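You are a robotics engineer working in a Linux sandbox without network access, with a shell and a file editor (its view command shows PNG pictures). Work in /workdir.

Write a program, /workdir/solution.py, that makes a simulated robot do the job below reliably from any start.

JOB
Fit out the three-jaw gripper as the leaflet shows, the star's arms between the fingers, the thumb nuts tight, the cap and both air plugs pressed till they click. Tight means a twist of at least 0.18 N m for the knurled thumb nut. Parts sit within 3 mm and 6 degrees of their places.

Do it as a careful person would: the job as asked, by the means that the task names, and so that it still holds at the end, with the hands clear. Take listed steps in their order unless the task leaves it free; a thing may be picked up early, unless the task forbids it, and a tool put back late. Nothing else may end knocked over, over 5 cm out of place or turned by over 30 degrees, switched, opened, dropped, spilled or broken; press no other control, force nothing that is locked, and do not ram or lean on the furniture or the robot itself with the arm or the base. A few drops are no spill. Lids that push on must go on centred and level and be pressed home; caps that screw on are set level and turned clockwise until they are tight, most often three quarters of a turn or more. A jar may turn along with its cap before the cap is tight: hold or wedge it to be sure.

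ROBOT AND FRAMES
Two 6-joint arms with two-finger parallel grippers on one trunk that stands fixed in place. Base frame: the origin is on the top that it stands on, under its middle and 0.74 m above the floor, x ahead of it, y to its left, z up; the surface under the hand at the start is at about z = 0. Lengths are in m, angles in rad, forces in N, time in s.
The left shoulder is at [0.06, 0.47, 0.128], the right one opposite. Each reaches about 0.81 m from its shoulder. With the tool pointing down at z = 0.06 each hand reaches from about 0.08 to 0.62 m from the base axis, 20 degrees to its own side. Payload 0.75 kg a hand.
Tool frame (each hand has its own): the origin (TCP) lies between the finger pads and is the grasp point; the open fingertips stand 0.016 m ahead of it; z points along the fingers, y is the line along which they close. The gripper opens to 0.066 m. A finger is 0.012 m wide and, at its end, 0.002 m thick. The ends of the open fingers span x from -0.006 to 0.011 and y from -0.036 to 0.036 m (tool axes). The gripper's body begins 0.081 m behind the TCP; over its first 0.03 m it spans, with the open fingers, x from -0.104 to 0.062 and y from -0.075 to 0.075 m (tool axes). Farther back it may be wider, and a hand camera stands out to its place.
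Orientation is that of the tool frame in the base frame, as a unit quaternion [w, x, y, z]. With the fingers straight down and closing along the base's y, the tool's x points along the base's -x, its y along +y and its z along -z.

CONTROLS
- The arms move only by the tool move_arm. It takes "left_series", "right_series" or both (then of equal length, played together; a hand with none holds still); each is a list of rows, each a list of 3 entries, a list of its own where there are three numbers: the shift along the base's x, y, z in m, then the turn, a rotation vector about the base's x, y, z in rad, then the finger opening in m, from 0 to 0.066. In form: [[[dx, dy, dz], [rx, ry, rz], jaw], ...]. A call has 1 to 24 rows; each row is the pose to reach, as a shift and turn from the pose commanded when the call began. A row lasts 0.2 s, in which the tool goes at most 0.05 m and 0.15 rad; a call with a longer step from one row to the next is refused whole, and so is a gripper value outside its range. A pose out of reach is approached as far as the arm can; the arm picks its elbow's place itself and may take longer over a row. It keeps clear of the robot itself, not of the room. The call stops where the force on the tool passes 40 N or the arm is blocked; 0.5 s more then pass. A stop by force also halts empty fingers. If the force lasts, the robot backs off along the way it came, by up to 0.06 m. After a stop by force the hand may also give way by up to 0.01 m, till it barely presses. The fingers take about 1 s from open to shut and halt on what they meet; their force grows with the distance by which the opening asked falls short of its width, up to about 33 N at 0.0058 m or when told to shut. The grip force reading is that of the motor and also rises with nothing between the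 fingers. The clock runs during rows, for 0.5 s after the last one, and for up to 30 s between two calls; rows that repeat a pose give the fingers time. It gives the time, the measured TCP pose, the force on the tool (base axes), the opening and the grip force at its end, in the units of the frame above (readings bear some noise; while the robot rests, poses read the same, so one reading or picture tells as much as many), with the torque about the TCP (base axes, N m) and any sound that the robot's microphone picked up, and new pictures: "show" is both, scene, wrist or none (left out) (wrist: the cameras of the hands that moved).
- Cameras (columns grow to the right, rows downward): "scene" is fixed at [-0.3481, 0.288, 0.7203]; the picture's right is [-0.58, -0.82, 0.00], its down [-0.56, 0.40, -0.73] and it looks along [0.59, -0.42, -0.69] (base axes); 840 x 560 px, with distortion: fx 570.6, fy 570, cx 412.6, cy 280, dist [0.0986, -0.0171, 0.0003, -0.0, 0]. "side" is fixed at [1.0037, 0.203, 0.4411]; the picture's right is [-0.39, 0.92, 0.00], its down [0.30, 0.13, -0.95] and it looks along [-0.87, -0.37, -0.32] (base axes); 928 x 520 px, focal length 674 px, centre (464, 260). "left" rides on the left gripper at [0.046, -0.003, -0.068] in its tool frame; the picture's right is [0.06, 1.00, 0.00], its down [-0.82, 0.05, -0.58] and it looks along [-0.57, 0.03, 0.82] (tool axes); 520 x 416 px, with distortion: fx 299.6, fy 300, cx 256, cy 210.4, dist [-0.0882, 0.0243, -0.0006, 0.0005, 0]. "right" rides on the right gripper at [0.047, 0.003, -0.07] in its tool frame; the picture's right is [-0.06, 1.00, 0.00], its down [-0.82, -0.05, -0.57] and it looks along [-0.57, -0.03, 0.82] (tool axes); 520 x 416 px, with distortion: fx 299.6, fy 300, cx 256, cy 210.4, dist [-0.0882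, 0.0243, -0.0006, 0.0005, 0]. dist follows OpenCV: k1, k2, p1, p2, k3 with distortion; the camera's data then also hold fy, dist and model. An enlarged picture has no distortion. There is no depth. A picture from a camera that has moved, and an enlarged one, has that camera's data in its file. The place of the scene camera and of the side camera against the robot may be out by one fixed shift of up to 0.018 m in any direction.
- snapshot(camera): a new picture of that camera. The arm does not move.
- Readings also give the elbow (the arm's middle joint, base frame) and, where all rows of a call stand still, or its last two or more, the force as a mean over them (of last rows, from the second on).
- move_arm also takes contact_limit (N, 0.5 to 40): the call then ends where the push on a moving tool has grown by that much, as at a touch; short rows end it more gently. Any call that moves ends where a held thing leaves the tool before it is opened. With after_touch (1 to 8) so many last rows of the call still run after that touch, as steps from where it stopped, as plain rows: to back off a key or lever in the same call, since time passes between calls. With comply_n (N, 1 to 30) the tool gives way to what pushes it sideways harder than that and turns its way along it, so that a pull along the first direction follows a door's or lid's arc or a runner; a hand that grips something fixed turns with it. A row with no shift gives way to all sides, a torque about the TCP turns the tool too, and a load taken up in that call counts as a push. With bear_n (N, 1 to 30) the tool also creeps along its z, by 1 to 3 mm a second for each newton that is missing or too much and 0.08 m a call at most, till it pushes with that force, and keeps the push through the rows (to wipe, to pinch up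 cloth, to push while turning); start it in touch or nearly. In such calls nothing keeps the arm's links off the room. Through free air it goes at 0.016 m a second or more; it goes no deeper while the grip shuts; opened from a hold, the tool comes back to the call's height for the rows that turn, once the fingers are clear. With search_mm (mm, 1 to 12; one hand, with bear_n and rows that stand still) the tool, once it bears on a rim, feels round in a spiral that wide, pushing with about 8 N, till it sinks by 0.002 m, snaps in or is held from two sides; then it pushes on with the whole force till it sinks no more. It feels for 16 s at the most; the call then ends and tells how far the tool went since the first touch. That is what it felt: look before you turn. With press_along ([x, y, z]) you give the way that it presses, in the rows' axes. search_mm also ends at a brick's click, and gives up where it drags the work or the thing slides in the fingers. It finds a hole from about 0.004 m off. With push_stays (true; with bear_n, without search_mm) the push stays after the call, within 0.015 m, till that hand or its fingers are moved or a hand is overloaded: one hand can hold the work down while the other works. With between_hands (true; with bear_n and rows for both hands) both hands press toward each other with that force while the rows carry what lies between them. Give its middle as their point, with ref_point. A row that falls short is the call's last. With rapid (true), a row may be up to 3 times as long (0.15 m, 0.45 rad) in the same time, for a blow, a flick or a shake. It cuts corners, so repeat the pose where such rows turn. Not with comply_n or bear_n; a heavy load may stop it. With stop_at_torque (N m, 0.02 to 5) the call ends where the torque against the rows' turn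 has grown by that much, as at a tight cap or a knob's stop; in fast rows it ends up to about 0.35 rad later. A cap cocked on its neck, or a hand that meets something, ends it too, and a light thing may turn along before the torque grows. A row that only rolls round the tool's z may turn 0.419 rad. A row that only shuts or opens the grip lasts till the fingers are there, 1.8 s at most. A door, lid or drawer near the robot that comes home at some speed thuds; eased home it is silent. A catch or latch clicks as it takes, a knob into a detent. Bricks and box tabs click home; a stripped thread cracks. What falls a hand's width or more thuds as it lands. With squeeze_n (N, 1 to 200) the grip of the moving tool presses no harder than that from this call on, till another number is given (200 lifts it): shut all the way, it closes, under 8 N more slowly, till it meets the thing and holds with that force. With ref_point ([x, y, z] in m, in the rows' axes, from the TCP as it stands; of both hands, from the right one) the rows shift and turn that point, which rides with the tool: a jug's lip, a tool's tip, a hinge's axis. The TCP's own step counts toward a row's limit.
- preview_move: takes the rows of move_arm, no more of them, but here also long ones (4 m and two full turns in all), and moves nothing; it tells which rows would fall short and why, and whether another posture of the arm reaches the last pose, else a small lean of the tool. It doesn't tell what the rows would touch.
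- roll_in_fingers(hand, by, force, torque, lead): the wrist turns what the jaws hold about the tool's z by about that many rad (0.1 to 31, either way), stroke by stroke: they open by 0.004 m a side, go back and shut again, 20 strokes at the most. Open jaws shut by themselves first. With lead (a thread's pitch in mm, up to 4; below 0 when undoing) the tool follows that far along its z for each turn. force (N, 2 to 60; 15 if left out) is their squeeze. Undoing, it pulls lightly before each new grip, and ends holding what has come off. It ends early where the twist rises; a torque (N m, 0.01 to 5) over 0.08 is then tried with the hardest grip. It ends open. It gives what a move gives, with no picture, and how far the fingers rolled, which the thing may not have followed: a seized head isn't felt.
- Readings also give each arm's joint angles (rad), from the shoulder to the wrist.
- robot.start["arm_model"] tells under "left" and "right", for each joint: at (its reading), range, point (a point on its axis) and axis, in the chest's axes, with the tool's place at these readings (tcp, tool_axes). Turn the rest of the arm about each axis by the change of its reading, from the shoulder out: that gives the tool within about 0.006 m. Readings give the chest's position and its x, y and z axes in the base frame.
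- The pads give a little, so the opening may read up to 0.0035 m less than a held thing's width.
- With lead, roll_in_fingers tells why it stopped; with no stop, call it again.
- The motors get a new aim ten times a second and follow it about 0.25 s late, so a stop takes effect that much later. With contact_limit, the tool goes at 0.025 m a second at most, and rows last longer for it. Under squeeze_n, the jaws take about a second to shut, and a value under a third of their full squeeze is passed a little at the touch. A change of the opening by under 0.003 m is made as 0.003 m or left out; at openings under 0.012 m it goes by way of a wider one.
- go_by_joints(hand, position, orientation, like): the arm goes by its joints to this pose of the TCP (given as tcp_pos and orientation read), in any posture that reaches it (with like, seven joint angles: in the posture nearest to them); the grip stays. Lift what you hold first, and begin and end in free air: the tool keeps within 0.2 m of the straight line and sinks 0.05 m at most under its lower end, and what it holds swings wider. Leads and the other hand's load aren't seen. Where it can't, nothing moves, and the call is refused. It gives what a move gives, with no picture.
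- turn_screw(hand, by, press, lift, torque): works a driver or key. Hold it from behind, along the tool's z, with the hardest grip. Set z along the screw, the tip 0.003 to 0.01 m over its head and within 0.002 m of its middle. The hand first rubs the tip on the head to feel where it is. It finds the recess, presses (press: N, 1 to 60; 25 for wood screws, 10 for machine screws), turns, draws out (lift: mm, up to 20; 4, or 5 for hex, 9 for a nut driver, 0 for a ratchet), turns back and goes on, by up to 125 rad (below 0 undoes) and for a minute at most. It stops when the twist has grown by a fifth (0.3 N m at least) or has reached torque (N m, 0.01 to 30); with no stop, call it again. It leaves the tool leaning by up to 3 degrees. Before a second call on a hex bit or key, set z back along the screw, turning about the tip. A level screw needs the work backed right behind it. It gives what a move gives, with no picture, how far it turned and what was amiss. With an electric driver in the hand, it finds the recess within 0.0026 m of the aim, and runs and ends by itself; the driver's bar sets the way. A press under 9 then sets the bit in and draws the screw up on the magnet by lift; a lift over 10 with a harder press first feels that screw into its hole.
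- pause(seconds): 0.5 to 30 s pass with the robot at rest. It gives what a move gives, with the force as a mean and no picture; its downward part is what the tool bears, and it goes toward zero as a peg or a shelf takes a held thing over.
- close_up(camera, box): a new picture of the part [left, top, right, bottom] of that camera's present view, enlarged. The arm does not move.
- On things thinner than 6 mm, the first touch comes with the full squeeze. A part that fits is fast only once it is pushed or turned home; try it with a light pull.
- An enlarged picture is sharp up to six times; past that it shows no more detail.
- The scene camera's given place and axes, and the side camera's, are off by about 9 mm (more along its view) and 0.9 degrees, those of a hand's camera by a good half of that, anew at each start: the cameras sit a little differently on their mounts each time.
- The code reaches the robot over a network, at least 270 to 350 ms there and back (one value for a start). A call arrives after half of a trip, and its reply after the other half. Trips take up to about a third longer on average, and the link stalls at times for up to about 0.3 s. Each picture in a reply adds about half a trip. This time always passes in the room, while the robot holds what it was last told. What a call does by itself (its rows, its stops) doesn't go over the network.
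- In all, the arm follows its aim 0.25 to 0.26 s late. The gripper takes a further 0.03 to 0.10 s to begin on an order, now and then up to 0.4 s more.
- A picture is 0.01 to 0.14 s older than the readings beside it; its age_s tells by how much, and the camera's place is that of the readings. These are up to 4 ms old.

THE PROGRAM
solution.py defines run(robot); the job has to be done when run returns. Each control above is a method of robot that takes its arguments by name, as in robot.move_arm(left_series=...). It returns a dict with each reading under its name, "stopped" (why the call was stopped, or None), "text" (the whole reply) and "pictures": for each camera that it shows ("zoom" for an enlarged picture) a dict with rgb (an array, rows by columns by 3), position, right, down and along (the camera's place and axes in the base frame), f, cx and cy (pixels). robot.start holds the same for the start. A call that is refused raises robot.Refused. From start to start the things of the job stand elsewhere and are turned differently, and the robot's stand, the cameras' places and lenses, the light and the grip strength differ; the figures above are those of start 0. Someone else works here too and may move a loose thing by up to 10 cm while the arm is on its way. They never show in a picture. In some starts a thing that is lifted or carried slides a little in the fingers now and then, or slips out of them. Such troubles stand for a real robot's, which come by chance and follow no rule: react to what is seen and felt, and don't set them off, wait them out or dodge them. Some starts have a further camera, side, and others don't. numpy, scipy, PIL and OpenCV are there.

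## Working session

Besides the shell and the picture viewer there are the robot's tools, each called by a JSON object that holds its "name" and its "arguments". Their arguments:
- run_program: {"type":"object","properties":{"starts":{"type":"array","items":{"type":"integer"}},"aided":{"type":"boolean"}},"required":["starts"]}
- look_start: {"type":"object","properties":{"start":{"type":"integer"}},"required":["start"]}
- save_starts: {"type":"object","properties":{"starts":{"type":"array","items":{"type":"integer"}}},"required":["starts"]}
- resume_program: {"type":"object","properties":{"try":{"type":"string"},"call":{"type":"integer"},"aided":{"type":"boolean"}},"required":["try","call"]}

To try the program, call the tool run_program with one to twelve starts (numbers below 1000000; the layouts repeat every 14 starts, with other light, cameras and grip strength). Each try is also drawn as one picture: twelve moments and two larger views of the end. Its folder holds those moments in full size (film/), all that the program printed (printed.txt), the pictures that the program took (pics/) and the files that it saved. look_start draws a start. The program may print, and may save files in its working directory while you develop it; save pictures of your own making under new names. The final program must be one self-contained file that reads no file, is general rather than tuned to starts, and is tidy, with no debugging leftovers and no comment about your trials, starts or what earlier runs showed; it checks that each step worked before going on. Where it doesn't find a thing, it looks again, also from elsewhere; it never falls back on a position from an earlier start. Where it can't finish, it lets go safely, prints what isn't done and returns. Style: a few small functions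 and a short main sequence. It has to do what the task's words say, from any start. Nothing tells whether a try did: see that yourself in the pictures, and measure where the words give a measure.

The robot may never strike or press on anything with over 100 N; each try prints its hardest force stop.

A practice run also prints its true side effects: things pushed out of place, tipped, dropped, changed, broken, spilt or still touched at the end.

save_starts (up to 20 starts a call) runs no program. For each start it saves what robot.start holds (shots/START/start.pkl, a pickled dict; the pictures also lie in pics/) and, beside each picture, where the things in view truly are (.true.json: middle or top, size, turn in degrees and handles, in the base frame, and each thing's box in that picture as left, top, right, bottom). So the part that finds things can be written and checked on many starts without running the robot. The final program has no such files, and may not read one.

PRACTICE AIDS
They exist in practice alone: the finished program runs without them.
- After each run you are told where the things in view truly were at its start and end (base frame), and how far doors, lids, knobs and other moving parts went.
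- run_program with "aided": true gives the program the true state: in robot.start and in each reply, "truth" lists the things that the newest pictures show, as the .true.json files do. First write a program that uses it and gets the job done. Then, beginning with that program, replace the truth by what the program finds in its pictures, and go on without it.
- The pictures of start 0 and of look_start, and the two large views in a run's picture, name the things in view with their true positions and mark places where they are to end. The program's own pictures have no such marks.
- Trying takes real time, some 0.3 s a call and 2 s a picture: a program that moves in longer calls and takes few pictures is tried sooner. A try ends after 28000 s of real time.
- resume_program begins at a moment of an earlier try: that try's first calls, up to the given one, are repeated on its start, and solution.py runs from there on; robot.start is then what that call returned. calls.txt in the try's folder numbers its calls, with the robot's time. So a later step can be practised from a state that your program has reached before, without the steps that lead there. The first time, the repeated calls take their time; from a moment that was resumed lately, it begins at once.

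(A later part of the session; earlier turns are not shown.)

View /workdir/tmp/a.png

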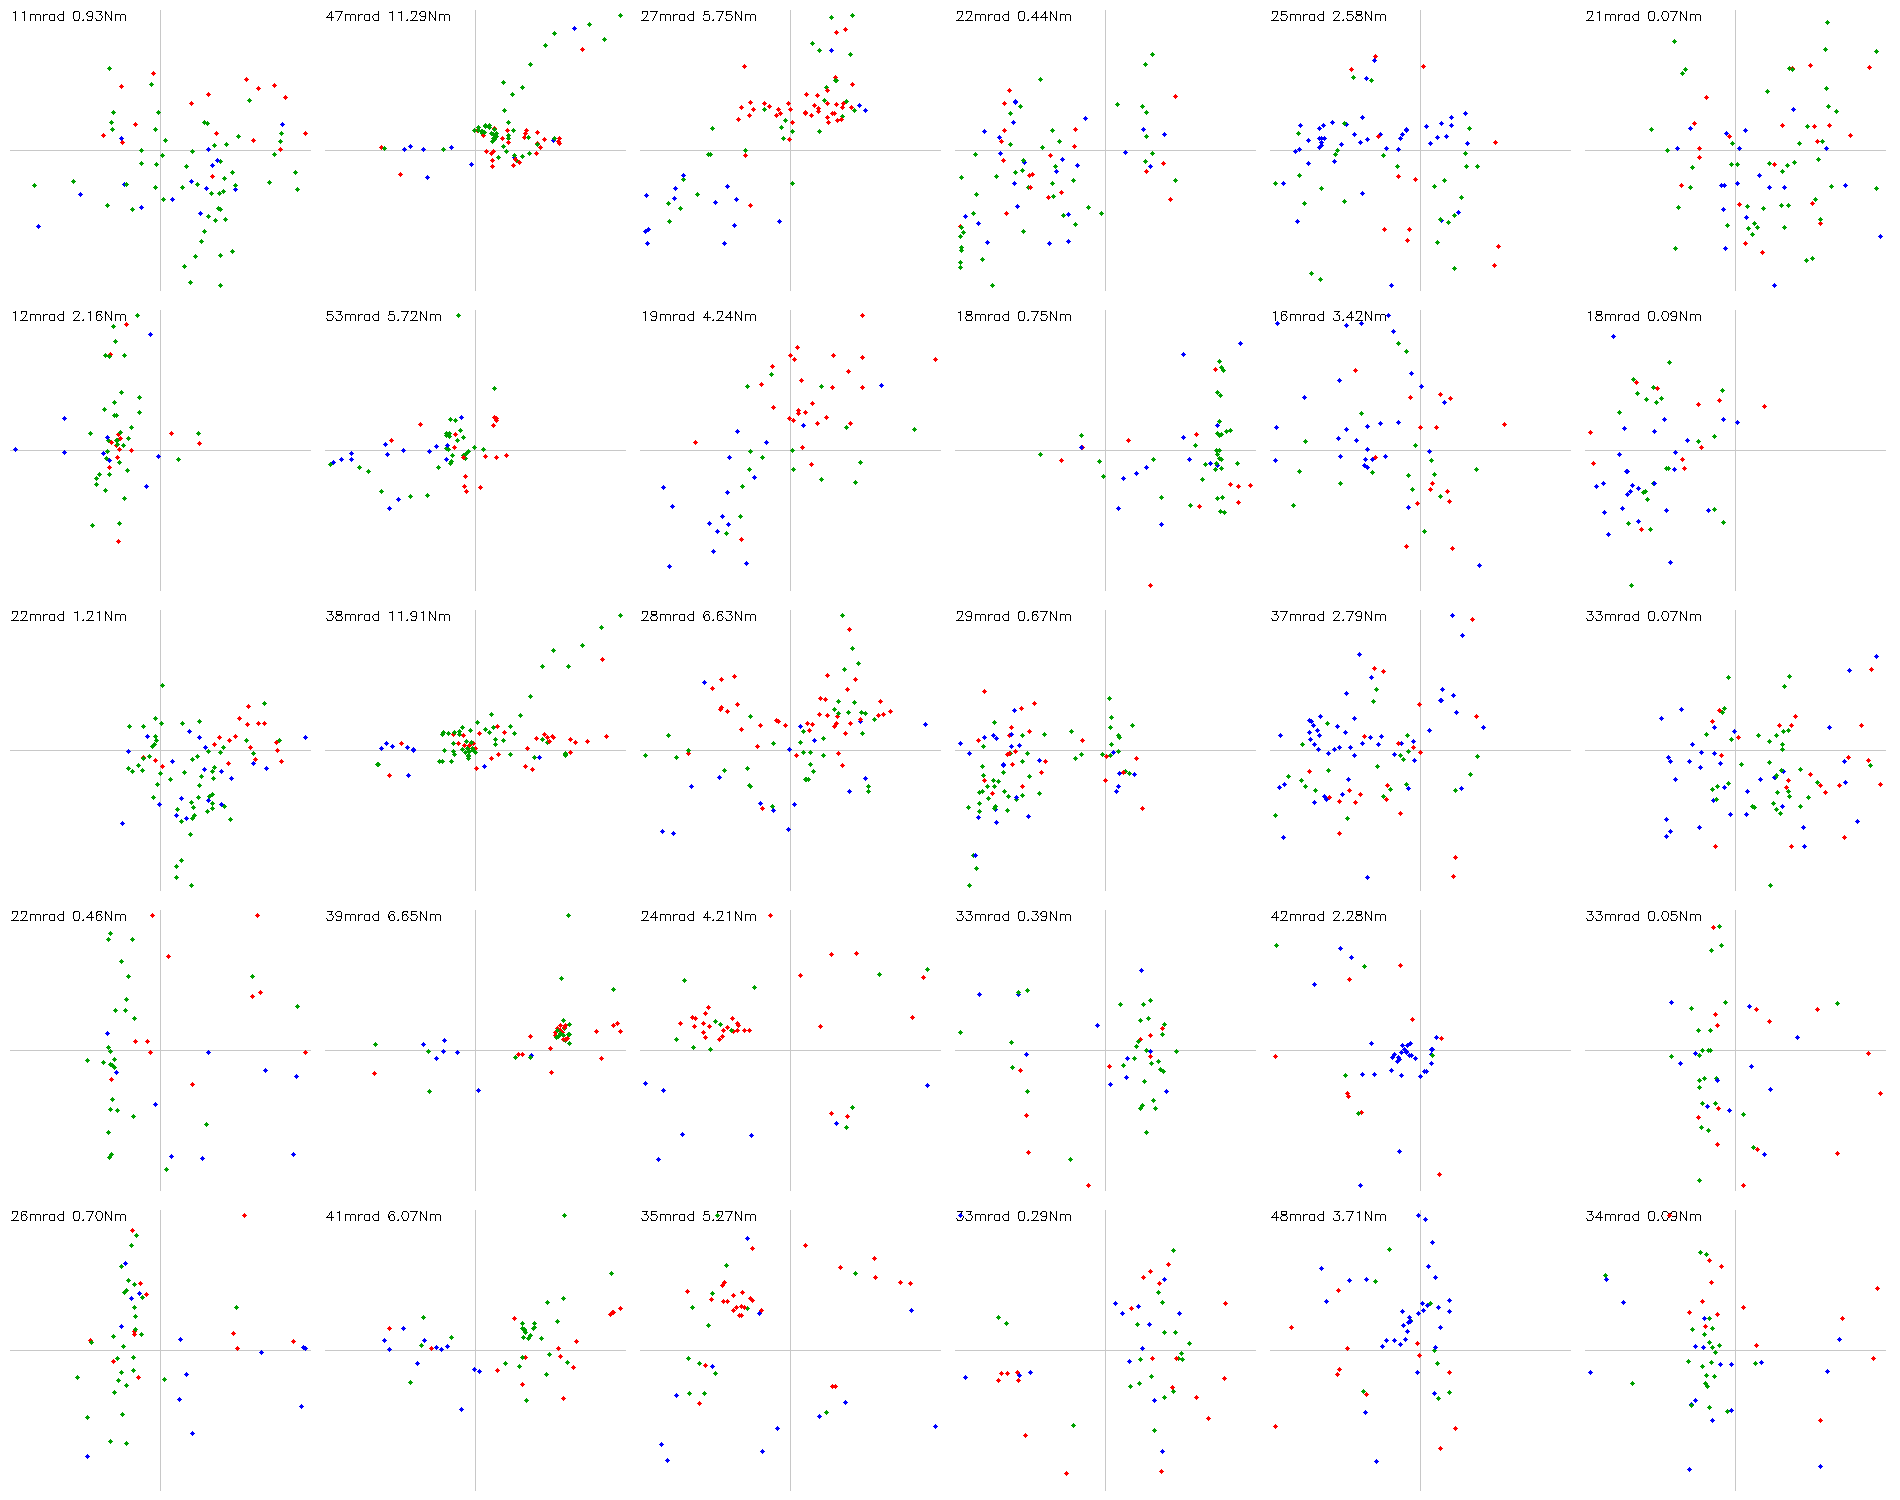

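```bash
cd /workdir && ls dev dev/src && wc -l dev/src/* && cat dev/src/00_geometry.py dev/src/10_models.py dev/src/15_parts.py
```

```text
dev:
ba.py
build.sh
chuckfit.py
e1.py
e2.py
e3.py
e4.py
e5.py
e6.py
e7.py
e8.py
grid.py
hooks.py
kin.py
lib0.py
mont.py
off.py
refine.py
refine2.py
show.sh
src
t1.py
t10.py
t11.py
t2.py
t3.py
t4.py
t5.py
t6.py
t7.py
t8.py
t9.py
vis0.py

dev/src:
00_geometry.py
10_models.py
15_parts.py
20_vision.py
30_arm.py
40_calib.py
50_plan.py
60_work.py
  131 dev/src/00_geometry.py
   27 dev/src/10_models.py
   32 dev/src/15_parts.py
  116 dev/src/20_vision.py
  190 dev/src/30_arm.py
   76 dev/src/40_calib.py
   50 dev/src/50_plan.py
   84 dev/src/60_work.py
  706 total
"""Fits out the three-jaw gripper (here called the chuck, to tell it from the robot's hands).

Lengths are in mm. The world frame is the chuck's: its origin is on the table under the post, and
x points at the air ports. Things are found by fitting models of their edges to the hand cameras'
pictures, and each arm learns the error of its readings by looking at the chuck.
"""
import cv2
import numpy as np
from numpy.linalg import inv, norm
from scipy.optimize import least_squares
from scipy.spatial import ConvexHull
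from scipy.spatial.transform import Rotation


class Failed(Exception):
    """A step did not work."""


# ---------------------------------------------------------------- poses and shapes

def pose(at=(0, 0, 0), turn=(0, 0, 0)):
    """The 4 x 4 pose with this place and rotation vector."""
    T = np.eye(4)
    T[:3, :3], T[:3, 3] = cv2.Rodrigues(np.array(turn, float))[0], at
    return T


def placed(at=(0, 0, 0), yaw=0, pitch=0):
    """The pose at a place, turned about z and then about its own y, in degrees."""
    return pose(at, (0, 0, np.radians(yaw))) @ pose(turn=(0, np.radians(pitch), 0))


def framed(at, axes):
    """The pose at a place in m with these three axes."""
    u, _, v = np.linalg.svd(np.transpose(axes))
    T = pose(np.multiply(at, 1000))
    T[:3, :3] = u @ v
    return T


def apply(T, points):
    return np.asarray(points, float) @ T[:3, :3].T + T[:3, 3]


def rotvec(T):
    return Rotation.from_matrix(T[:3, :3]).as_rotvec()


def heading(vector):
    return np.degrees(np.arctan2(vector[1], vector[0]))


def lean(T):
    """How many degrees the z axis of a pose is off the vertical."""
    return np.degrees(np.arccos(np.clip(T[2, 2], -1, 1)))


def line(a, b, n):
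    """n samples of a straight edge, each a point and a direction."""
    a, step = np.array(a, float), np.subtract(b, a)
    return np.c_[a + np.outer((np.arange(n) + .5) / n, step), np.tile(step / norm(step), (n, 1))]


def circle(x, y, z, r, n):
    a = np.arange(n) * 2 * np.pi / n
    return np.c_[x + r * np.cos(a), y + r * np.sin(a), z + 0 * a, -np.sin(a), np.cos(a), 0 * a]


class Solid:
    """A convex body with sampled edges. Without corners it is edges only and hides nothing."""

    def __init__(self, corners=(), edges=(), barrel=None):
        self.corners, self.edges, self.barrel = np.reshape(corners, (-1, 3)), list(edges), barrel
        self.planes = np.array([[0, 0, 0, 1e3]])
        if len(corners):
            self.planes = np.unique(ConvexHull(corners).equations.round(6), axis=0)

    def outside(self, points):
        """How far each point lies outside each face."""
        return points @ self.planes[:, :3].T + self.planes[:, 3]

    def hides(self, points, eye):
        a, b = self.outside(points) + .08, self.outside(eye) + .08
        t = a / (a - b + 1e-12)
        return np.where(b <= a, t, 0).max(1) < np.minimum(np.where(b > a, t, 1).min(1), 1)


def box(x0, x1, y, z0, z1, yaw=0, n=(24, 14, 6)):
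    c = apply(placed(yaw=yaw), [(a, b, z) for a in (x0, x1) for b in (-y, y) for z in (z0, z1)])
    return Solid(c, [line(c[i], c[i + k], m) for k, m in zip((4, 2, 1), n)
                     for i in range(8) if not i & k])


def rod(r, z0, z1, out=0, yaw=0, n=48):
    x, y, _ = apply(placed(yaw=yaw), (out, 0, 0))
    corners = np.concatenate([circle(x, y, z, r, 20)[:, :3] for z in (z0, z1)])
    return Solid(corners, [circle(x, y, z, r, n) for z in (z0, z1)], (x, y, r, z0, z1, n // 3))


def ring(r, z, out=0, yaw=0, n=48):
    x, y, _ = apply(placed(yaw=yaw), (out, 0, 0))
    return Solid(edges=[circle(x, y, z, r, n)])


def hidden(model, points, eye):
    return np.any([solid.hides(points, eye) for solid in model], axis=0)


def edges(model, eye):
    """The samples of all edges of a model, with the outlines of its round parts from the eye."""
    found = []
    for solid in model:
        found += solid.edges
        if solid.barrel:
            x, y, r, z0, z1, n = solid.barrel
            away = eye[:2] - (x, y)
            for side in (1, -1):
                a = np.radians(heading(away)) + side * np.arccos(r / max(norm(away), r))
                at = x + r * np.cos(a), y + r * np.sin(a)
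                found.append(line((*at, z0), (*at, z1), n))
    return np.concatenate(found)


def seen_edges(model, T, covers=()):
    """The edges that a camera sees of a model at T, behind (model, pose) pairs that may cover it."""
    found = edges(model, inv(T)[:3, 3])
    for cover, at in [(model, T), *covers]:
        found = found[~hidden(cover, apply(inv(at) @ T, found[:, :3]), inv(at)[:3, 3])]
    return found


# ---------------------------------------------------------------- the things of the job

JAWS, PORTS = (60, 180, 300), (-14.74, 14.74)
STUD, PORT = 69, 78.6
CHUCK = [box(-85, 85, 85, 0, 10, n=(20, 20, 1)), box(50, 89, 34, 44.6, 74.8),
         rod(61.5, 37.6, 81.4, n=120), ring(60.5, 82.4, n=120),
         rod(5, 82.4, 113.8, n=24), rod(3.5, 113.8, 122, n=24)]
for jaw in JAWS:
    CHUCK += [box(26.7, 82.6, 12.35, 68.3, 90, jaw, (36, 20, 6)),
              rod(3, 90, 112, STUD, jaw, 18), rod(2.9, 90, 100.7, 50, jaw, 12),
              ring(3.6, 82.7, 50, jaw + 46, 12), ring(3.6, 82.7, 50, jaw + 74, 12)]
for port in PORTS:
    CHUCK += [ring(8.55, 74.8, PORT, port, 32), ring(3.95, 74.8, PORT, port, 24)]


def fingers(gap):
    """The hand's two fingers in its tool frame, with the edges that its camera sees."""
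    both = []
    for side in (1, -1):
        c = np.array([(x, side * (gap / 2 - .1 + y), 16 - back) for back in (0, 25, 70)
                      for x in (8.5 + .173 * back, -1.5 - .356 * back)
                      for y in (.1 * back, 1.6 + .504 * back)])
        both.append(Solid(c, [line(c[0], c[2], 20), line(c[0], c[1], 6),
                              line(c[2], c[6], 30), line(c[1], c[5], 30)]))
    return both


class Part:
    """A kind of part. Its frame has its origin under the hole or stem that it is fitted by.

    pinches: the places where fingertips can take it, each with the heading of the tool and the width
    entry: the height of the origin as it first meets the chuck
    """

    def __init__(self, name, model, turns, pinches, entry):
        self.name, self.model, self.entry = name, model, entry
        self.twins = [placed(yaw=yaw) for yaw in range(0, 360, 360 // turns)]
        self.round, self.pinches = turns > 3, pinches
        corners = np.concatenate([solid.corners for solid in model])
        self.corners, self.middle = corners, (corners.min(0) + corners.max(0)) / 2


SPRING = Part("spring", [rod(9.4, .5, 17.5), ring(7.5, 17.3)], 24, [((0, 0, 9), 0, 19)], 123)
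STAR = Part("star", [rod(14, 0, 12), ring(6, 12)] + [box(10, 47.4, 6.2, .5, 11.5, jaw + 60) for jaw in JAWS],
            3, [((24, 0, 7), yaw, 12.4) for yaw in (0, 180)], 123)
CAP = Part("cap", [rod(9, 0, 12.1), ring(7, 14.1)], 24, [((0, 0, 8), 0, 18)], 123)
FINGER = Part("finger", [box(-38.8, 11.9, 10.95, 0, 11.9), box(-37.4, -27.4, 10.9, 11.9, 29.8),
                         box(-38.9, -37.4, 9, 13.8, 28.8, n=(1, 14, 6)),
                         ring(3.6, 11.9, 0, n=24), ring(3.6, 11.9, -19, n=24)],
              1, [((-12, 0, 8), yaw, 22) for yaw in (0, 180)], 113)
NUT = Part("nut", [rod(7.4, 0, 19.2, n=24), rod(13.1, 19.2, 29.1, n=24), ring(12, 30), ring(3.27, 30, n=24)],
           24, [((0, 0, 23), 0, 26)], 113)
PLUG = Part("plug", [rod(4, 0, 16, n=24), rod(8, 16, 19), rod(6.9, 19, 31, n=24), rod(8, 31, 34)],
            24, [((0, 0, 26), 0, 15)], 74.8)
TRUNK = [rod(48, 0, 50, -15), box(-50, 15, 32, 50, 105),
         Solid(np.r_[circle(-20, 0, 100, 20, 12), circle(-125, 0, 480, 20, 12)][:, :3],
               [line(p[:3], p[:3] + (-105, 0, 380), 50) for p in circle(-20, 0, 100, 20, 12)])]
```

```bash
cd /workdir && cat dev/src/20_vision.py dev/src/30_arm.py
```

```text
# ---------------------------------------------------------------- pictures

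class Picture:
    """A picture with its camera's data and colour gradients."""

    def __init__(self, data):
        self.rgb, self.size = data["rgb"], np.array(data["rgb"].shape[1::-1])
        self.focal = np.array([data["f"], data.get("fy", data["f"])])
        self.centre = np.array([data["cx"], data["cy"]])
        self.dist = np.array(data.get("dist", np.zeros(5)), float)
        self.read = framed(data["position"], [data["right"], data["down"], data["along"]])
        soft = cv2.GaussianBlur(16 * np.sqrt(self.rgb.astype(np.float32) + 6), (0, 0), .9)
        self.slopes = [cv2.Sobel(soft, -1, dx, 1 - dx, scale=1 / 8) for dx in (1, 0)]
        self.noise = np.median(norm(self.slopes[0], axis=2))

    def project(self, points):
        q = points[..., :2] / np.maximum(points[..., 2:], 1)
        k1, k2, p1, p2, _ = self.dist
        r = (q * q).sum(-1, keepdims=True)
        q = q * (1 + r * (k1 + r * k2) + 2 * (q @ [p2, p1])[..., None]) + r * [p2, p1]
        return q * self.focal + self.centre

    def ray(self, pixel):
        q = cv2.undistortPoints(((np.array(pixel, float) - self.centre) / self.focal)[None, None],
                                np.eye(3), self.dist)
        return np.append(q, 1)

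    def shows(self, pixels):
        return ((pixels > 3) & (pixels < self.size - 4)).all(-1)

    def trace(self, T, samples):
        """The pixels of edge samples, and the edges' normals there."""
        at = self.project(apply(T, samples[:, :3]))
        along = self.project(apply(T, samples[:, :3] + .1 * samples[:, 3:])) - at
        return at, along[:, ::-1] * [1, -1] / (norm(along, axis=1, keepdims=True) + 1e-9)

    def contrast(self, gx, gy, nx, ny):
        """The gradient along a normal, and from 0 to 1 how clearly it is an edge across it."""
        across = norm(gx * nx + gy * ny, axis=-1)
        clear = np.maximum(across - 1.5 * norm(gx * ny - gy * nx, axis=-1) - self.noise, 0)
        return across, clear / (clear + 3 * self.noise + 2)

    def peaks(self, at, normal, reach):
        """The offsets and strengths of the picture's edges along each normal."""
        t = np.arange(-reach - 1, reach + 2.)
        grid = (at[:, None] + t[:, None] * normal[:, None]).astype(np.float32)
        g, strength = self.contrast(*(cv2.remap(s, grid, None, cv2.INTER_LINEAR) for s in self.slopes),
                                    *normal.T[:, :, None, None])
        a, b, c = g[:, :-2], g[:, 1:-1], g[:, 2:]
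        offset = t[1:-1] + np.clip((c - a) / np.maximum(2 * (2 * b - a - c), 1e-6), -1, 1)
        return offset, strength[:, 1:-1] * ((b > a) & (b >= c))


def fit(picture, model, guess, doubt, reach, covers=()):
    """Moves a model from a guessed pose onto the picture's edges, from up to reach mm away.

    Poses are in the camera's frame; doubt is the guess's, in mm and degrees along the model's axes.
    Gives the pose and, from 0 to 1, how well its edges are matched.
    """
    T, prior = guess, np.diag(np.r_[doubt[:3], np.radians(doubt[3:])] ** -2.)
    for spread in np.geomspace(max(reach * picture.focal[0] / norm(T[:3, 3]) / 2, 1.5), .7, 6):
        samples = seen_edges(model, T, covers)
        samples = samples[picture.shows(picture.trace(T, samples)[0])]
        if len(samples) < 12:
            return guess, 0.
        at, normal = picture.trace(T, samples)
        offset, strength = picture.peaks(at, normal, int(2.5 * spread + 2))

        def shift(moved):
            return ((picture.project(apply(moved, samples[:, :3])) - at) * normal).sum(1)

        for _ in range(4):
            now = shift(T)
            J = np.stack([(shift(T @ pose(d[:3], d[3:])) - now) / 1e-4 for d in np.eye(6) * 1e-4], 1)
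            miss = offset - now[:, None]
            pull = strength * np.exp(-.5 * (miss / spread) ** 2)
            weight = 1 / (pull.sum(1) + .25) / (4 * spread ** 2)
            strayed = inv(guess) @ T
            d = np.linalg.solve(J.T * (weight * pull.sum(1)) @ J + prior,
                                J.T @ (weight * (pull * miss).sum(1))
                                - prior @ np.r_[strayed[:3, 3], rotvec(strayed)])
            T = T @ pose(d[:3], d[3:])
    return T, (strength * (abs(miss) < 1.2)).max(1).mean()


def search(picture, model, guesses, shifts, blur, keep=4):
    """The best of the guessed poses, each moved by its best shift (camera's axes), by edge match."""
    width = max(blur * picture.focal[0] / norm(guesses[0][:3, 3]), 1.5)
    disc = cv2.getStructuringElement(cv2.MORPH_ELLIPSE, (2 * int(width) + 1,) * 2)
    maps = np.array([cv2.GaussianBlur(cv2.dilate(picture.contrast(*picture.slopes, *n)[1], disc),
                                      (0, 0), width / 2)
                     for n in circle(0, 0, 0, 1, 16)[:8, :2].tolist()])
    maps -= .5 * maps.mean(0)
    found = []
    for T in guesses:
        samples = seen_edges(model, T)
        samples = samples[::len(samples) // 200 + 1]
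        way = np.rint(heading(picture.trace(T, samples)[1].T) / 22.5).astype(int) % 8
        at = picture.project(apply(T, samples[:, :3]) + shifts[:, None])
        shown = picture.shows(at)
        at = np.rint(at * shown[..., None]).astype(int)
        match = (maps[way, at[..., 1], at[..., 0]] * shown).mean(1)
        found.append((match.max(), pose(shifts[match.argmax()]) @ T))
    return [T for _, T in sorted(found, key=lambda one: -one[0])[:keep]]


def grid(T, span, step):
    """Shifts that cover a square in the xy plane of a pose."""
    side = np.arange(-span, span + 1e-6, step)
    return np.array([(x, y, 0) for x in side for y in side]) @ T[:3, :3].T


def best(fits):
    return max(fits, key=lambda one: one[1])


# ---------------------------------------------------------------- arms

JOINTS = [0, 1, 3, 4, 5, 6]
OPEN, TRAVEL, BERTH = 66, 185, 150      # widest opening, height for travel, berth given to the trunk


def down(at, yaw, pitch=0):
    """The pose of a tool that points down, with its camera looking along the heading yaw."""
    return placed(at, yaw, 180 + pitch)


class Arm:
    """One arm, with what it has learnt about the errors of its readings."""

    def __init__(self, robot, side):
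        self.robot, self.side, self.reply = robot, side, robot.start
        model, chest = robot.start["arm_model"][side], np.array(robot.start["chest position"])
        self.pivots = (np.array(model["point"])[JOINTS] + chest) * 1000
        self.axes, self.rest, self.limits = (np.array(model[k])[JOINTS] for k in ("axis", "at", "range"))
        self.rest_tool = framed(model["tcp"] + chest, model["tool_axes"])
        self.wide = Picture(robot.start["pictures"][side])
        self.eye = self.read_eye = inv(self.read) @ self.wide.read      # the camera in the tool frame
        self.base = self.mean_base = np.eye(4)                          # the base in the world frame
        self.offsets, self.jaw = np.zeros(6), OPEN
        self.held = None                                                # (part, pose in the tool frame)

    def reading(self, name):
        return np.array(self.reply[f"{self.side}_{name}"])

    @property
    def read(self):
        """The tool's pose in the base frame, as read."""
        turn = Rotation.from_quat(np.roll(self.reading("orientation"), -1)).as_rotvec()
        return pose(self.reading("tcp_pos") * 1000, turn)

    @property
    def joints(self):
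        """The joint readings, made finer by the reading of the tool's pose."""
        joints, read = self.reading("joint angles")[JOINTS], self.read
        T, J = self.forward(joints)
        return joints + np.linalg.solve(J, np.r_[read[:3, 3] - T[:3, 3], rotvec(read @ inv(T))])

    @property
    def gap(self):
        return self.reading("finger_gap") * 1000

    @property
    def tool(self):
        """The tool's true pose in the world."""
        return self.base @ self.error(self.joints, self.offsets) @ self.read

    @property
    def camera(self):
        return self.tool @ self.eye

    @property
    def shoulder(self):
        return apply(self.base, self.pivots[1])

    def forward(self, joints):
        """The tool's pose in the base frame at these joint angles, and its Jacobian."""
        T, pivots, axes = np.eye(4), [], []
        for pivot, axis, angle in zip(self.pivots, self.axes, joints - self.rest):
            pivots.append(apply(T, pivot))
            axes.append(T[:3, :3] @ axis)
            T = T @ pose(pivot, axis * angle) @ pose(-pivot)
        T = T @ self.rest_tool
        return T, np.c_[np.cross(axes, T[:3, 3] - pivots), axes].T

    def error(self, joints, offsets):
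        return self.forward(joints + offsets)[0] @ inv(self.forward(joints)[0])

    def solve(self, goal):
        """The joint readings that bring the tool to a pose in the world, or None if none do well."""
        goal, joints = inv(self.base) @ goal, self.rest.copy()
        joints[5] += np.radians(heading((inv(goal) @ self.rest_tool)[:, 0])) * np.sign(self.axes[5, 2])
        for _ in range(40):
            T, J = self.forward(joints)
            step = np.linalg.solve(J, np.r_[goal[:3, 3] - T[:3, 3], rotvec(goal @ inv(T))])
            joints += step / max(1, abs(step).max() / .3)
            if abs(step).max() < 1e-5:
                joints = (joints - self.offsets + np.pi) % (2 * np.pi) - np.pi
                room = np.minimum(joints - self.limits[:, 0], self.limits[:, 1] - joints)
                return joints if (room > (.1, .1, .3, 1.8, .03, .15)).all() else None
        return None

    def call(self, control, **arguments):
        reply = getattr(self.robot, control)(**arguments)
        self.reply = {**self.reply, **reply}
        return reply

    def rows(self, poses, origin):
        return [[((T[:3, 3] - origin[:3, 3]) / 1000).tolist(), rotvec(T @ inv(origin)).tolist(),
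                 self.jaw / 1000] for T in poses]

    def follow(self, poses, **options):
        """Moves through poses of the readings, a row each. Tells why it stopped, if it did."""
        origin = self.read
        for first in range(0, len(poses), 20):
            some = poses[first:first + 20]
            series = {f"{self.side}_series": self.rows(some, origin)}
            stopped, origin = self.call("move_arm", **series, **options)["stopped"], some[-1]
            if stopped:
                return stopped
        return None

    def path(self, goals, step):
        """Poses of the readings along straight lines through goals in the world."""
        joints = self.joints
        poses = [self.read]
        for goal in goals:
            last, aim = poses[-1], self.solve(goal)
            if aim is None:
                raise Failed(f"the {self.side} arm cannot reach {goal[:3, 3].round()}")
            end = self.forward(aim)[0][:3, 3]
            n = int(max(norm(end - last[:3, 3]) / step, abs(aim - joints).sum() / .14)) + 1
            for t in np.arange(1, n + 1) / n:
                poses.append(self.forward(joints + t * (aim - joints))[0])
                poses[-1][:3, 3] = last[:3, 3] + t * (end - last[:3, 3])
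            joints = aim
        return poses[1:]

    def move(self, *goals, step=35, **options):
        return self.follow(self.path(goals, step), **options)

    def travel(self, goal):
        """Goes to a pose from above, high enough for the chuck and well round the trunk."""
        trunk, start = self.base[:2, 3], self.tool
        ends = []
        for T in (start, goal):
            high = pose((0, 0, max(TRAVEL - T[2, 3], 0))) @ T
            away = T[:2, 3] - trunk
            ends += [high, pose((*away * max(BERTH / norm(away) - 1, 0), 0)) @ high]
        middle = (ends[1][:3, 3] + ends[3][:3, 3]) / 2
        away = middle[:2] - trunk
        bulge = pose((*away * max(BERTH / norm(away) - 1, 0), 0))
        halfway = self.base @ self.forward(sum(map(self.solve_near, ends[1::2])) / 2 + self.offsets)[0]
        halfway[:3, 3] = apply(bulge, middle)
        stops = [T for T in (ends[0], ends[1], halfway, ends[3], ends[2]) if self.solve(T) is not None]
        stopped = self.move(*stops, goal)
        if stopped:
            raise Failed(f"the {self.side} arm was stopped: {stopped}")

    def solve_near(self, T):
        joints = self.solve(T)
        return self.joints if joints is None else joints

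    def settle(self, goal, within, tries=8):
        """Corrects the place of the tool, never upward, until it is this near to a goal across."""
        for _ in range(tries):
            tool = self.tool
            miss = goal[:3, 3] - tool[:3, 3]
            if norm(miss[:2]) < within and miss[2] > -2 * within - .5 and norm(rotvec(goal @ inv(tool))) < .02:
                return True
            self.move(pose((0, 0, -np.clip(miss[2], 0, 3))) @ goal, step=4)
        return False

    def grip(self, opening, **options):
        self.jaw = opening
        self.follow([self.read], **options)

    def look(self, at=None, span=None):
        """A picture from the hand: the whole view, or enlarged to span mm round a point in the world."""
        if at is None:
            self.wide = Picture(self.call("snapshot", camera=self.side)["pictures"][self.side])
            return self.wide
        at = apply(inv(self.camera), at)
        half = np.clip(span * self.wide.focal[0] / at[2] / self.wide.size[0], .17, 1) * self.wide.size / 2
        middle = np.clip(self.wide.project(at), half, self.wide.size - half)
        window = np.r_[middle - half, middle + half].astype(int).tolist()
        return Picture(self.call("close_up", camera=self.side, box=window)["pictures"]["zoom"])

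    def covers(self):
        """What rides with the hand and may hide things, in the camera's frame."""
        riding = [(fingers(self.gap - 1), np.eye(4))] + [(part.model, T) for part, T in filter(None, [self.held])]
        return [(model, inv(self.eye) @ T) for model, T in riding]

    def outward(self, at):
        """The heading from the shoulder to a point."""
        return heading(np.subtract(at[:2], self.shoulder[:2]))

    def around(self, swing, out, height, pitch=0):
        """A pose of the tool, swing degrees from straight ahead toward the other arm."""
        yaw = -swing * np.sign(self.pivots[1, 1])
        return self.base @ placed((*self.pivots[1, :2], 0), yaw) @ down((out, 0, height), 0, pitch)

    def park(self):
        self.travel(self.around(25, 230, 230))
```

```bash
cd /workdir && cat dev/src/40_calib.py dev/src/50_plan.py dev/src/60_work.py
```

```text
# ---------------------------------------------------------------- calibration

def find_fingertips(arm):
    """Sets the camera's place on the tool by where it sees the open fingers."""
    picture, model = arm.look(apply(arm.tool, (3, 0, 16)), 100), fingers(arm.gap)
    guesses = [inv(arm.read_eye) @ pose((0, 0, z)) for z in range(-9, 10, 3)]
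    T, match = best(fit(picture, model, T, (6, 6, 6, .15, .15, .15), 2)
                    for T in search(picture, model, guesses, grid(guesses[0], 14, 1), .8))
    if match > .55:
        arm.eye = inv(T)
    return match > .55


def find_chuck(arm, span, yaws):
    """The chuck's pose in the camera's frame from a rough idea of it, or None."""
    picture, guess = arm.look(), inv(arm.camera)
    found = search(picture, CHUCK, [guess @ placed(yaw=yaw) for yaw in yaws], grid(guess, span, 4), 2.5)
    T, _ = best(fit(picture, CHUCK, T, (30, 30, 15, 5, 5, 5), 10, arm.covers()) for T in found)
    T, match = best(fit(picture, CHUCK, T @ placed(yaw=yaw), (30, 30, 15, 5, 5, 5), 3, arm.covers())
                    for yaw in (0, 120, 240))
    return (T, picture) if match > .4 else None


def adjust(arm, sightings, eye):
    """Fits the base's place, the joints' offsets and the camera's mount to sightings of the chuck."""
    def unpack(x):
        base = pose(x[:3], (0, 0, x[3]))
        return base, np.r_[0, x[4:9]], pose(np.add(x[9:12], (0, 0, 16)), x[12:]) @ pose((0, 0, -16)) @ eye

    def misses(x):
        base, offsets, mount = unpack(x)
        found = [[x[2] / 1.5], x[4:9] / (.015, .015, .06, .06, .03), x[9:12] / .4, x[12:] / .008]
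        for joints, read, chuck in sightings:
            T = base @ arm.error(joints, offsets) @ read @ mount @ chuck
            found += [(apply(T, (0, 0, 90)) - (0, 0, 90)) / .25, rotvec(T) / .003]
        return np.concatenate(found)

    joints, read, chuck = sightings[0]
    rough = inv(read @ eye @ chuck)
    start = np.r_[rough[:2, 3], 0, np.radians(heading(rough[:, 0])), np.zeros(11)]
    result = least_squares(misses, start, x_scale="jac", loss="soft_l1", f_scale=2)
    arm.base, arm.offsets, arm.eye = unpack(result.x)
    arm.mean_base = arm.base
    return result


def calibrate(arm, other):
    """Finds the chuck and learns the arm's errors from views of it in several postures."""
    for swing in (25, 45, 5):
        arm.travel(arm.around(swing, 230, 200, 15))
        if find_fingertips(arm):
            break
    else:
        raise Failed(f"the {arm.side} camera does not show the fingertips")
    eye, sightings = arm.eye, []
    for swing, out in ((85, 310), (70, 340), (75, 400), (55, 370)):
        arm.base = arm.mean_base = pose((-150, 0, 0)) if other is None else other.base
        arm.travel(arm.around(swing, out, 280, 10))
        seen = find_chuck(arm, *((120, range(-180, 180, 6)) if other is None else (60, (-6, 0, 6))))
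        if seen:
            break
    else:
        raise Failed("the chuck was not found")
    for view in ((0, 40, 200, 0), (70, 45, 170, 0), (-50, 50, 190, 0), (0, 130, 210, -25), None):
        if seen:
            sightings.append((arm.joints, seen[1].read @ inv(arm.read_eye), seen[0]))
            arm.result = adjust(arm, sightings, eye)
        if view:
            turn, back, height, pitch = view
            yaw = arm.outward((0, 0)) + turn * np.sign(arm.pivots[1, 1])
            arm.travel(placed((20, 0, 0), yaw) @ down((-back + 30, 0, height), 0, pitch))
            seen = find_chuck(arm, 16, (-3, 0, 3))
    if len(sightings) < 4:
        raise Failed(f"the {arm.side} arm could not be calibrated")


# ---------------------------------------------------------------- planning

BODY = box(-104, 62, 75, -200, -81)
PAD = np.array([0, 0, 11])      # the point of the tool that is brought to a part's pinch


class Thing:
    """A part that lies somewhere."""

    def __init__(self, part, T):
        self.part, self.pose = part, T

    @property
    def middle(self):
        return apply(self.pose, self.part.middle)


def cloud(model, T):
    return apply(T, edges(model, np.array([0, 0, 1e3]))[:, :3])


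def room(tool, gap, points):
    """How far the hand stays from these points and from the table."""
    hand = [*fingers(gap), BODY]
    local = apply(inv(tool), points)
    lowest = apply(tool, np.concatenate([solid.corners for solid in hand]))[:, 2].min()
    return min([solid.outside(local).max(1).min() for solid in hand] + [10 * lowest])


def grips(part):
    """The poses of the tool in a part's frame that can hold it, each with the width held."""
    return [(down(at, yaw, pitch) @ pose(-PAD), width)
            for at, yaw, width in part.pinches for pitch in (0, -15, 15, -30, 30, -45, 45)]


def effort(arm, tool, gap, points):
    """What speaks against a pose of the tool: infinite where it cannot be taken."""
    tilt, clear = 180 - lean(tool), room(tool, gap, points)
    if tilt > 56 or clear < 1 or arm.solve(tool) is None or arm.solve(pose((0, 0, 30)) @ tool) is None:
        return np.inf
    roll = (heading(-tool[:, 0]) - arm.outward(tool[:3, 3]) + 180) % 360 - 180
    return tilt / 10 + abs(roll) / 90 + 15 / clear + (norm(tool[:3, 3] - arm.shoulder) / 500) ** 6


def easiest(arm, part, T, grip, gap, points):
    """The least effort to hold a part at T by a grip, and which of its like poses gives it."""
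    return min(((effort(arm, T @ twin @ grip, gap, points), T @ twin) for twin in part.twins),
               key=lambda one: one[0])


# ---------------------------------------------------------------- handling

def sight(arm, part, T, span, doubt):
    """A part's pose in the world from a close-up, given its rough pose, and how well it matches."""
    picture = arm.look(apply(T, part.middle), norm(np.ptp(part.corners, axis=0)) + 2 * span + 15)
    covers, guess = arm.covers()[:1], inv(arm.camera) @ T
    found = search(picture, part.model, [guess], grid(guess, span, 1), .8)
    T, match = best(fit(picture, part.model, T, doubt, 2.5, covers) for T in found + [guess])
    return arm.camera @ T, match


def trim(arm, at):
    """Makes the world agree with the chuck as the hand sees it now near a point."""
    picture = arm.look(at, 130)
    guess = inv(arm.camera) @ pose(at)
    model = CHUCK
    T, match = fit(picture, model, inv(arm.camera), (3, 3, 3, .3, .3, .3), 3, arm.covers())
    out('trim', round(match, 2), apply(arm.camera @ T, at) - at, np.degrees(rotvec(arm.camera @ T)))
    if match > .35:
        arm.base = inv(arm.camera @ T) @ arm.base
    return match


def pick(arm, thing, grip, width):
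    part = thing.part
    arm.jaw, arm.base = width + 16, arm.mean_base
    arm.travel(thing.pose @ grip @ pose((0, 0, -50)))
    T, match = sight(arm, part, thing.pose, 14, (5, 5, 2, .7, .7, .01 if part.round else 5))
    out('sight', part.name, round(match, 2), T[:3, 3], T[:3, 3] - thing.pose[:3, 3], np.degrees(rotvec(inv(thing.pose) @ T)))
    thing.pose = placed(T[:3, 3], heading(T[:, 0]))
    tool = thing.pose @ grip
    arm.settle(tool @ pose((0, 0, -22)), 1.5)
    arm.move(tool @ pose((0, 0, -5)), step=6)
    arm.settle(tool, .7)
    arm.grip(0)
    arm.held = part, inv(arm.tool) @ thing.pose
    arm.move(pose((0, 0, 35)) @ arm.tool, step=6)


def inspect(arm):
    part, held = arm.held
    T, match = sight(arm, part, arm.tool @ held, 3, (2, 2, 1.5, 2, 2, .01 if part.round else 2))
    arm.held = part, inv(arm.tool) @ T
    out('inspect', round(match, 2), arm.held[1][:3, 3], arm.held[1][:3, 3] - held[:3, 3], np.degrees(rotvec(inv(held) @ arm.held[1])))
    return match


def part_at(arm):
    return arm.tool @ arm.held[1]


def present(arm, goal):
    """Brings the held part to just over its place."""
    part = arm.held[0]

    def above(height):
        return pose((0, 0, part.entry + height - goal[2, 3])) @ goal @ inv(arm.held[1])

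    arm.travel(above(35))
    arm.move(above(22))
    inspect(arm)
    trim(arm, np.r_[goal[:2, 3], part.entry])


def steer(arm, goal, sink, gain=.5):
    """One step down that also brings the held part toward the upright line through its goal."""
    T = part_at(arm)
    shift, turn = gain * (goal[:3, 3] - T[:3, 3]), gain * rotvec(goal @ inv(T))
    arm.move(pose(T[:3, 3] + (*shift[:2], -sink), turn) @ pose(-T[:3, 3]) @ arm.tool)
    out('at', part_at(arm)[:3, 3] - goal[:3, 3], np.degrees(rotvec(inv(goal) @ part_at(arm))).round(1), 'tq', arm.reading('wrist_torque'))


def lower(arm, goal, push):
    entry, free = arm.held[0].entry, []
    for _ in range(60):
        T = part_at(arm)
        gap, off = T[2, 3] - entry, norm(T[:2, 3] - goal[:2, 3])
        if gap > 3:
            free.append(arm.reading("contact_force")[2])
        elif arm.reading("contact_force")[2] > np.median(free[-4:]) + push:
            break
        steer(arm, goal, 3 if gap > 8 else .5 if 0 < gap < 4 and off > .6 else 2, .8 if gap > 8 else .5)
```

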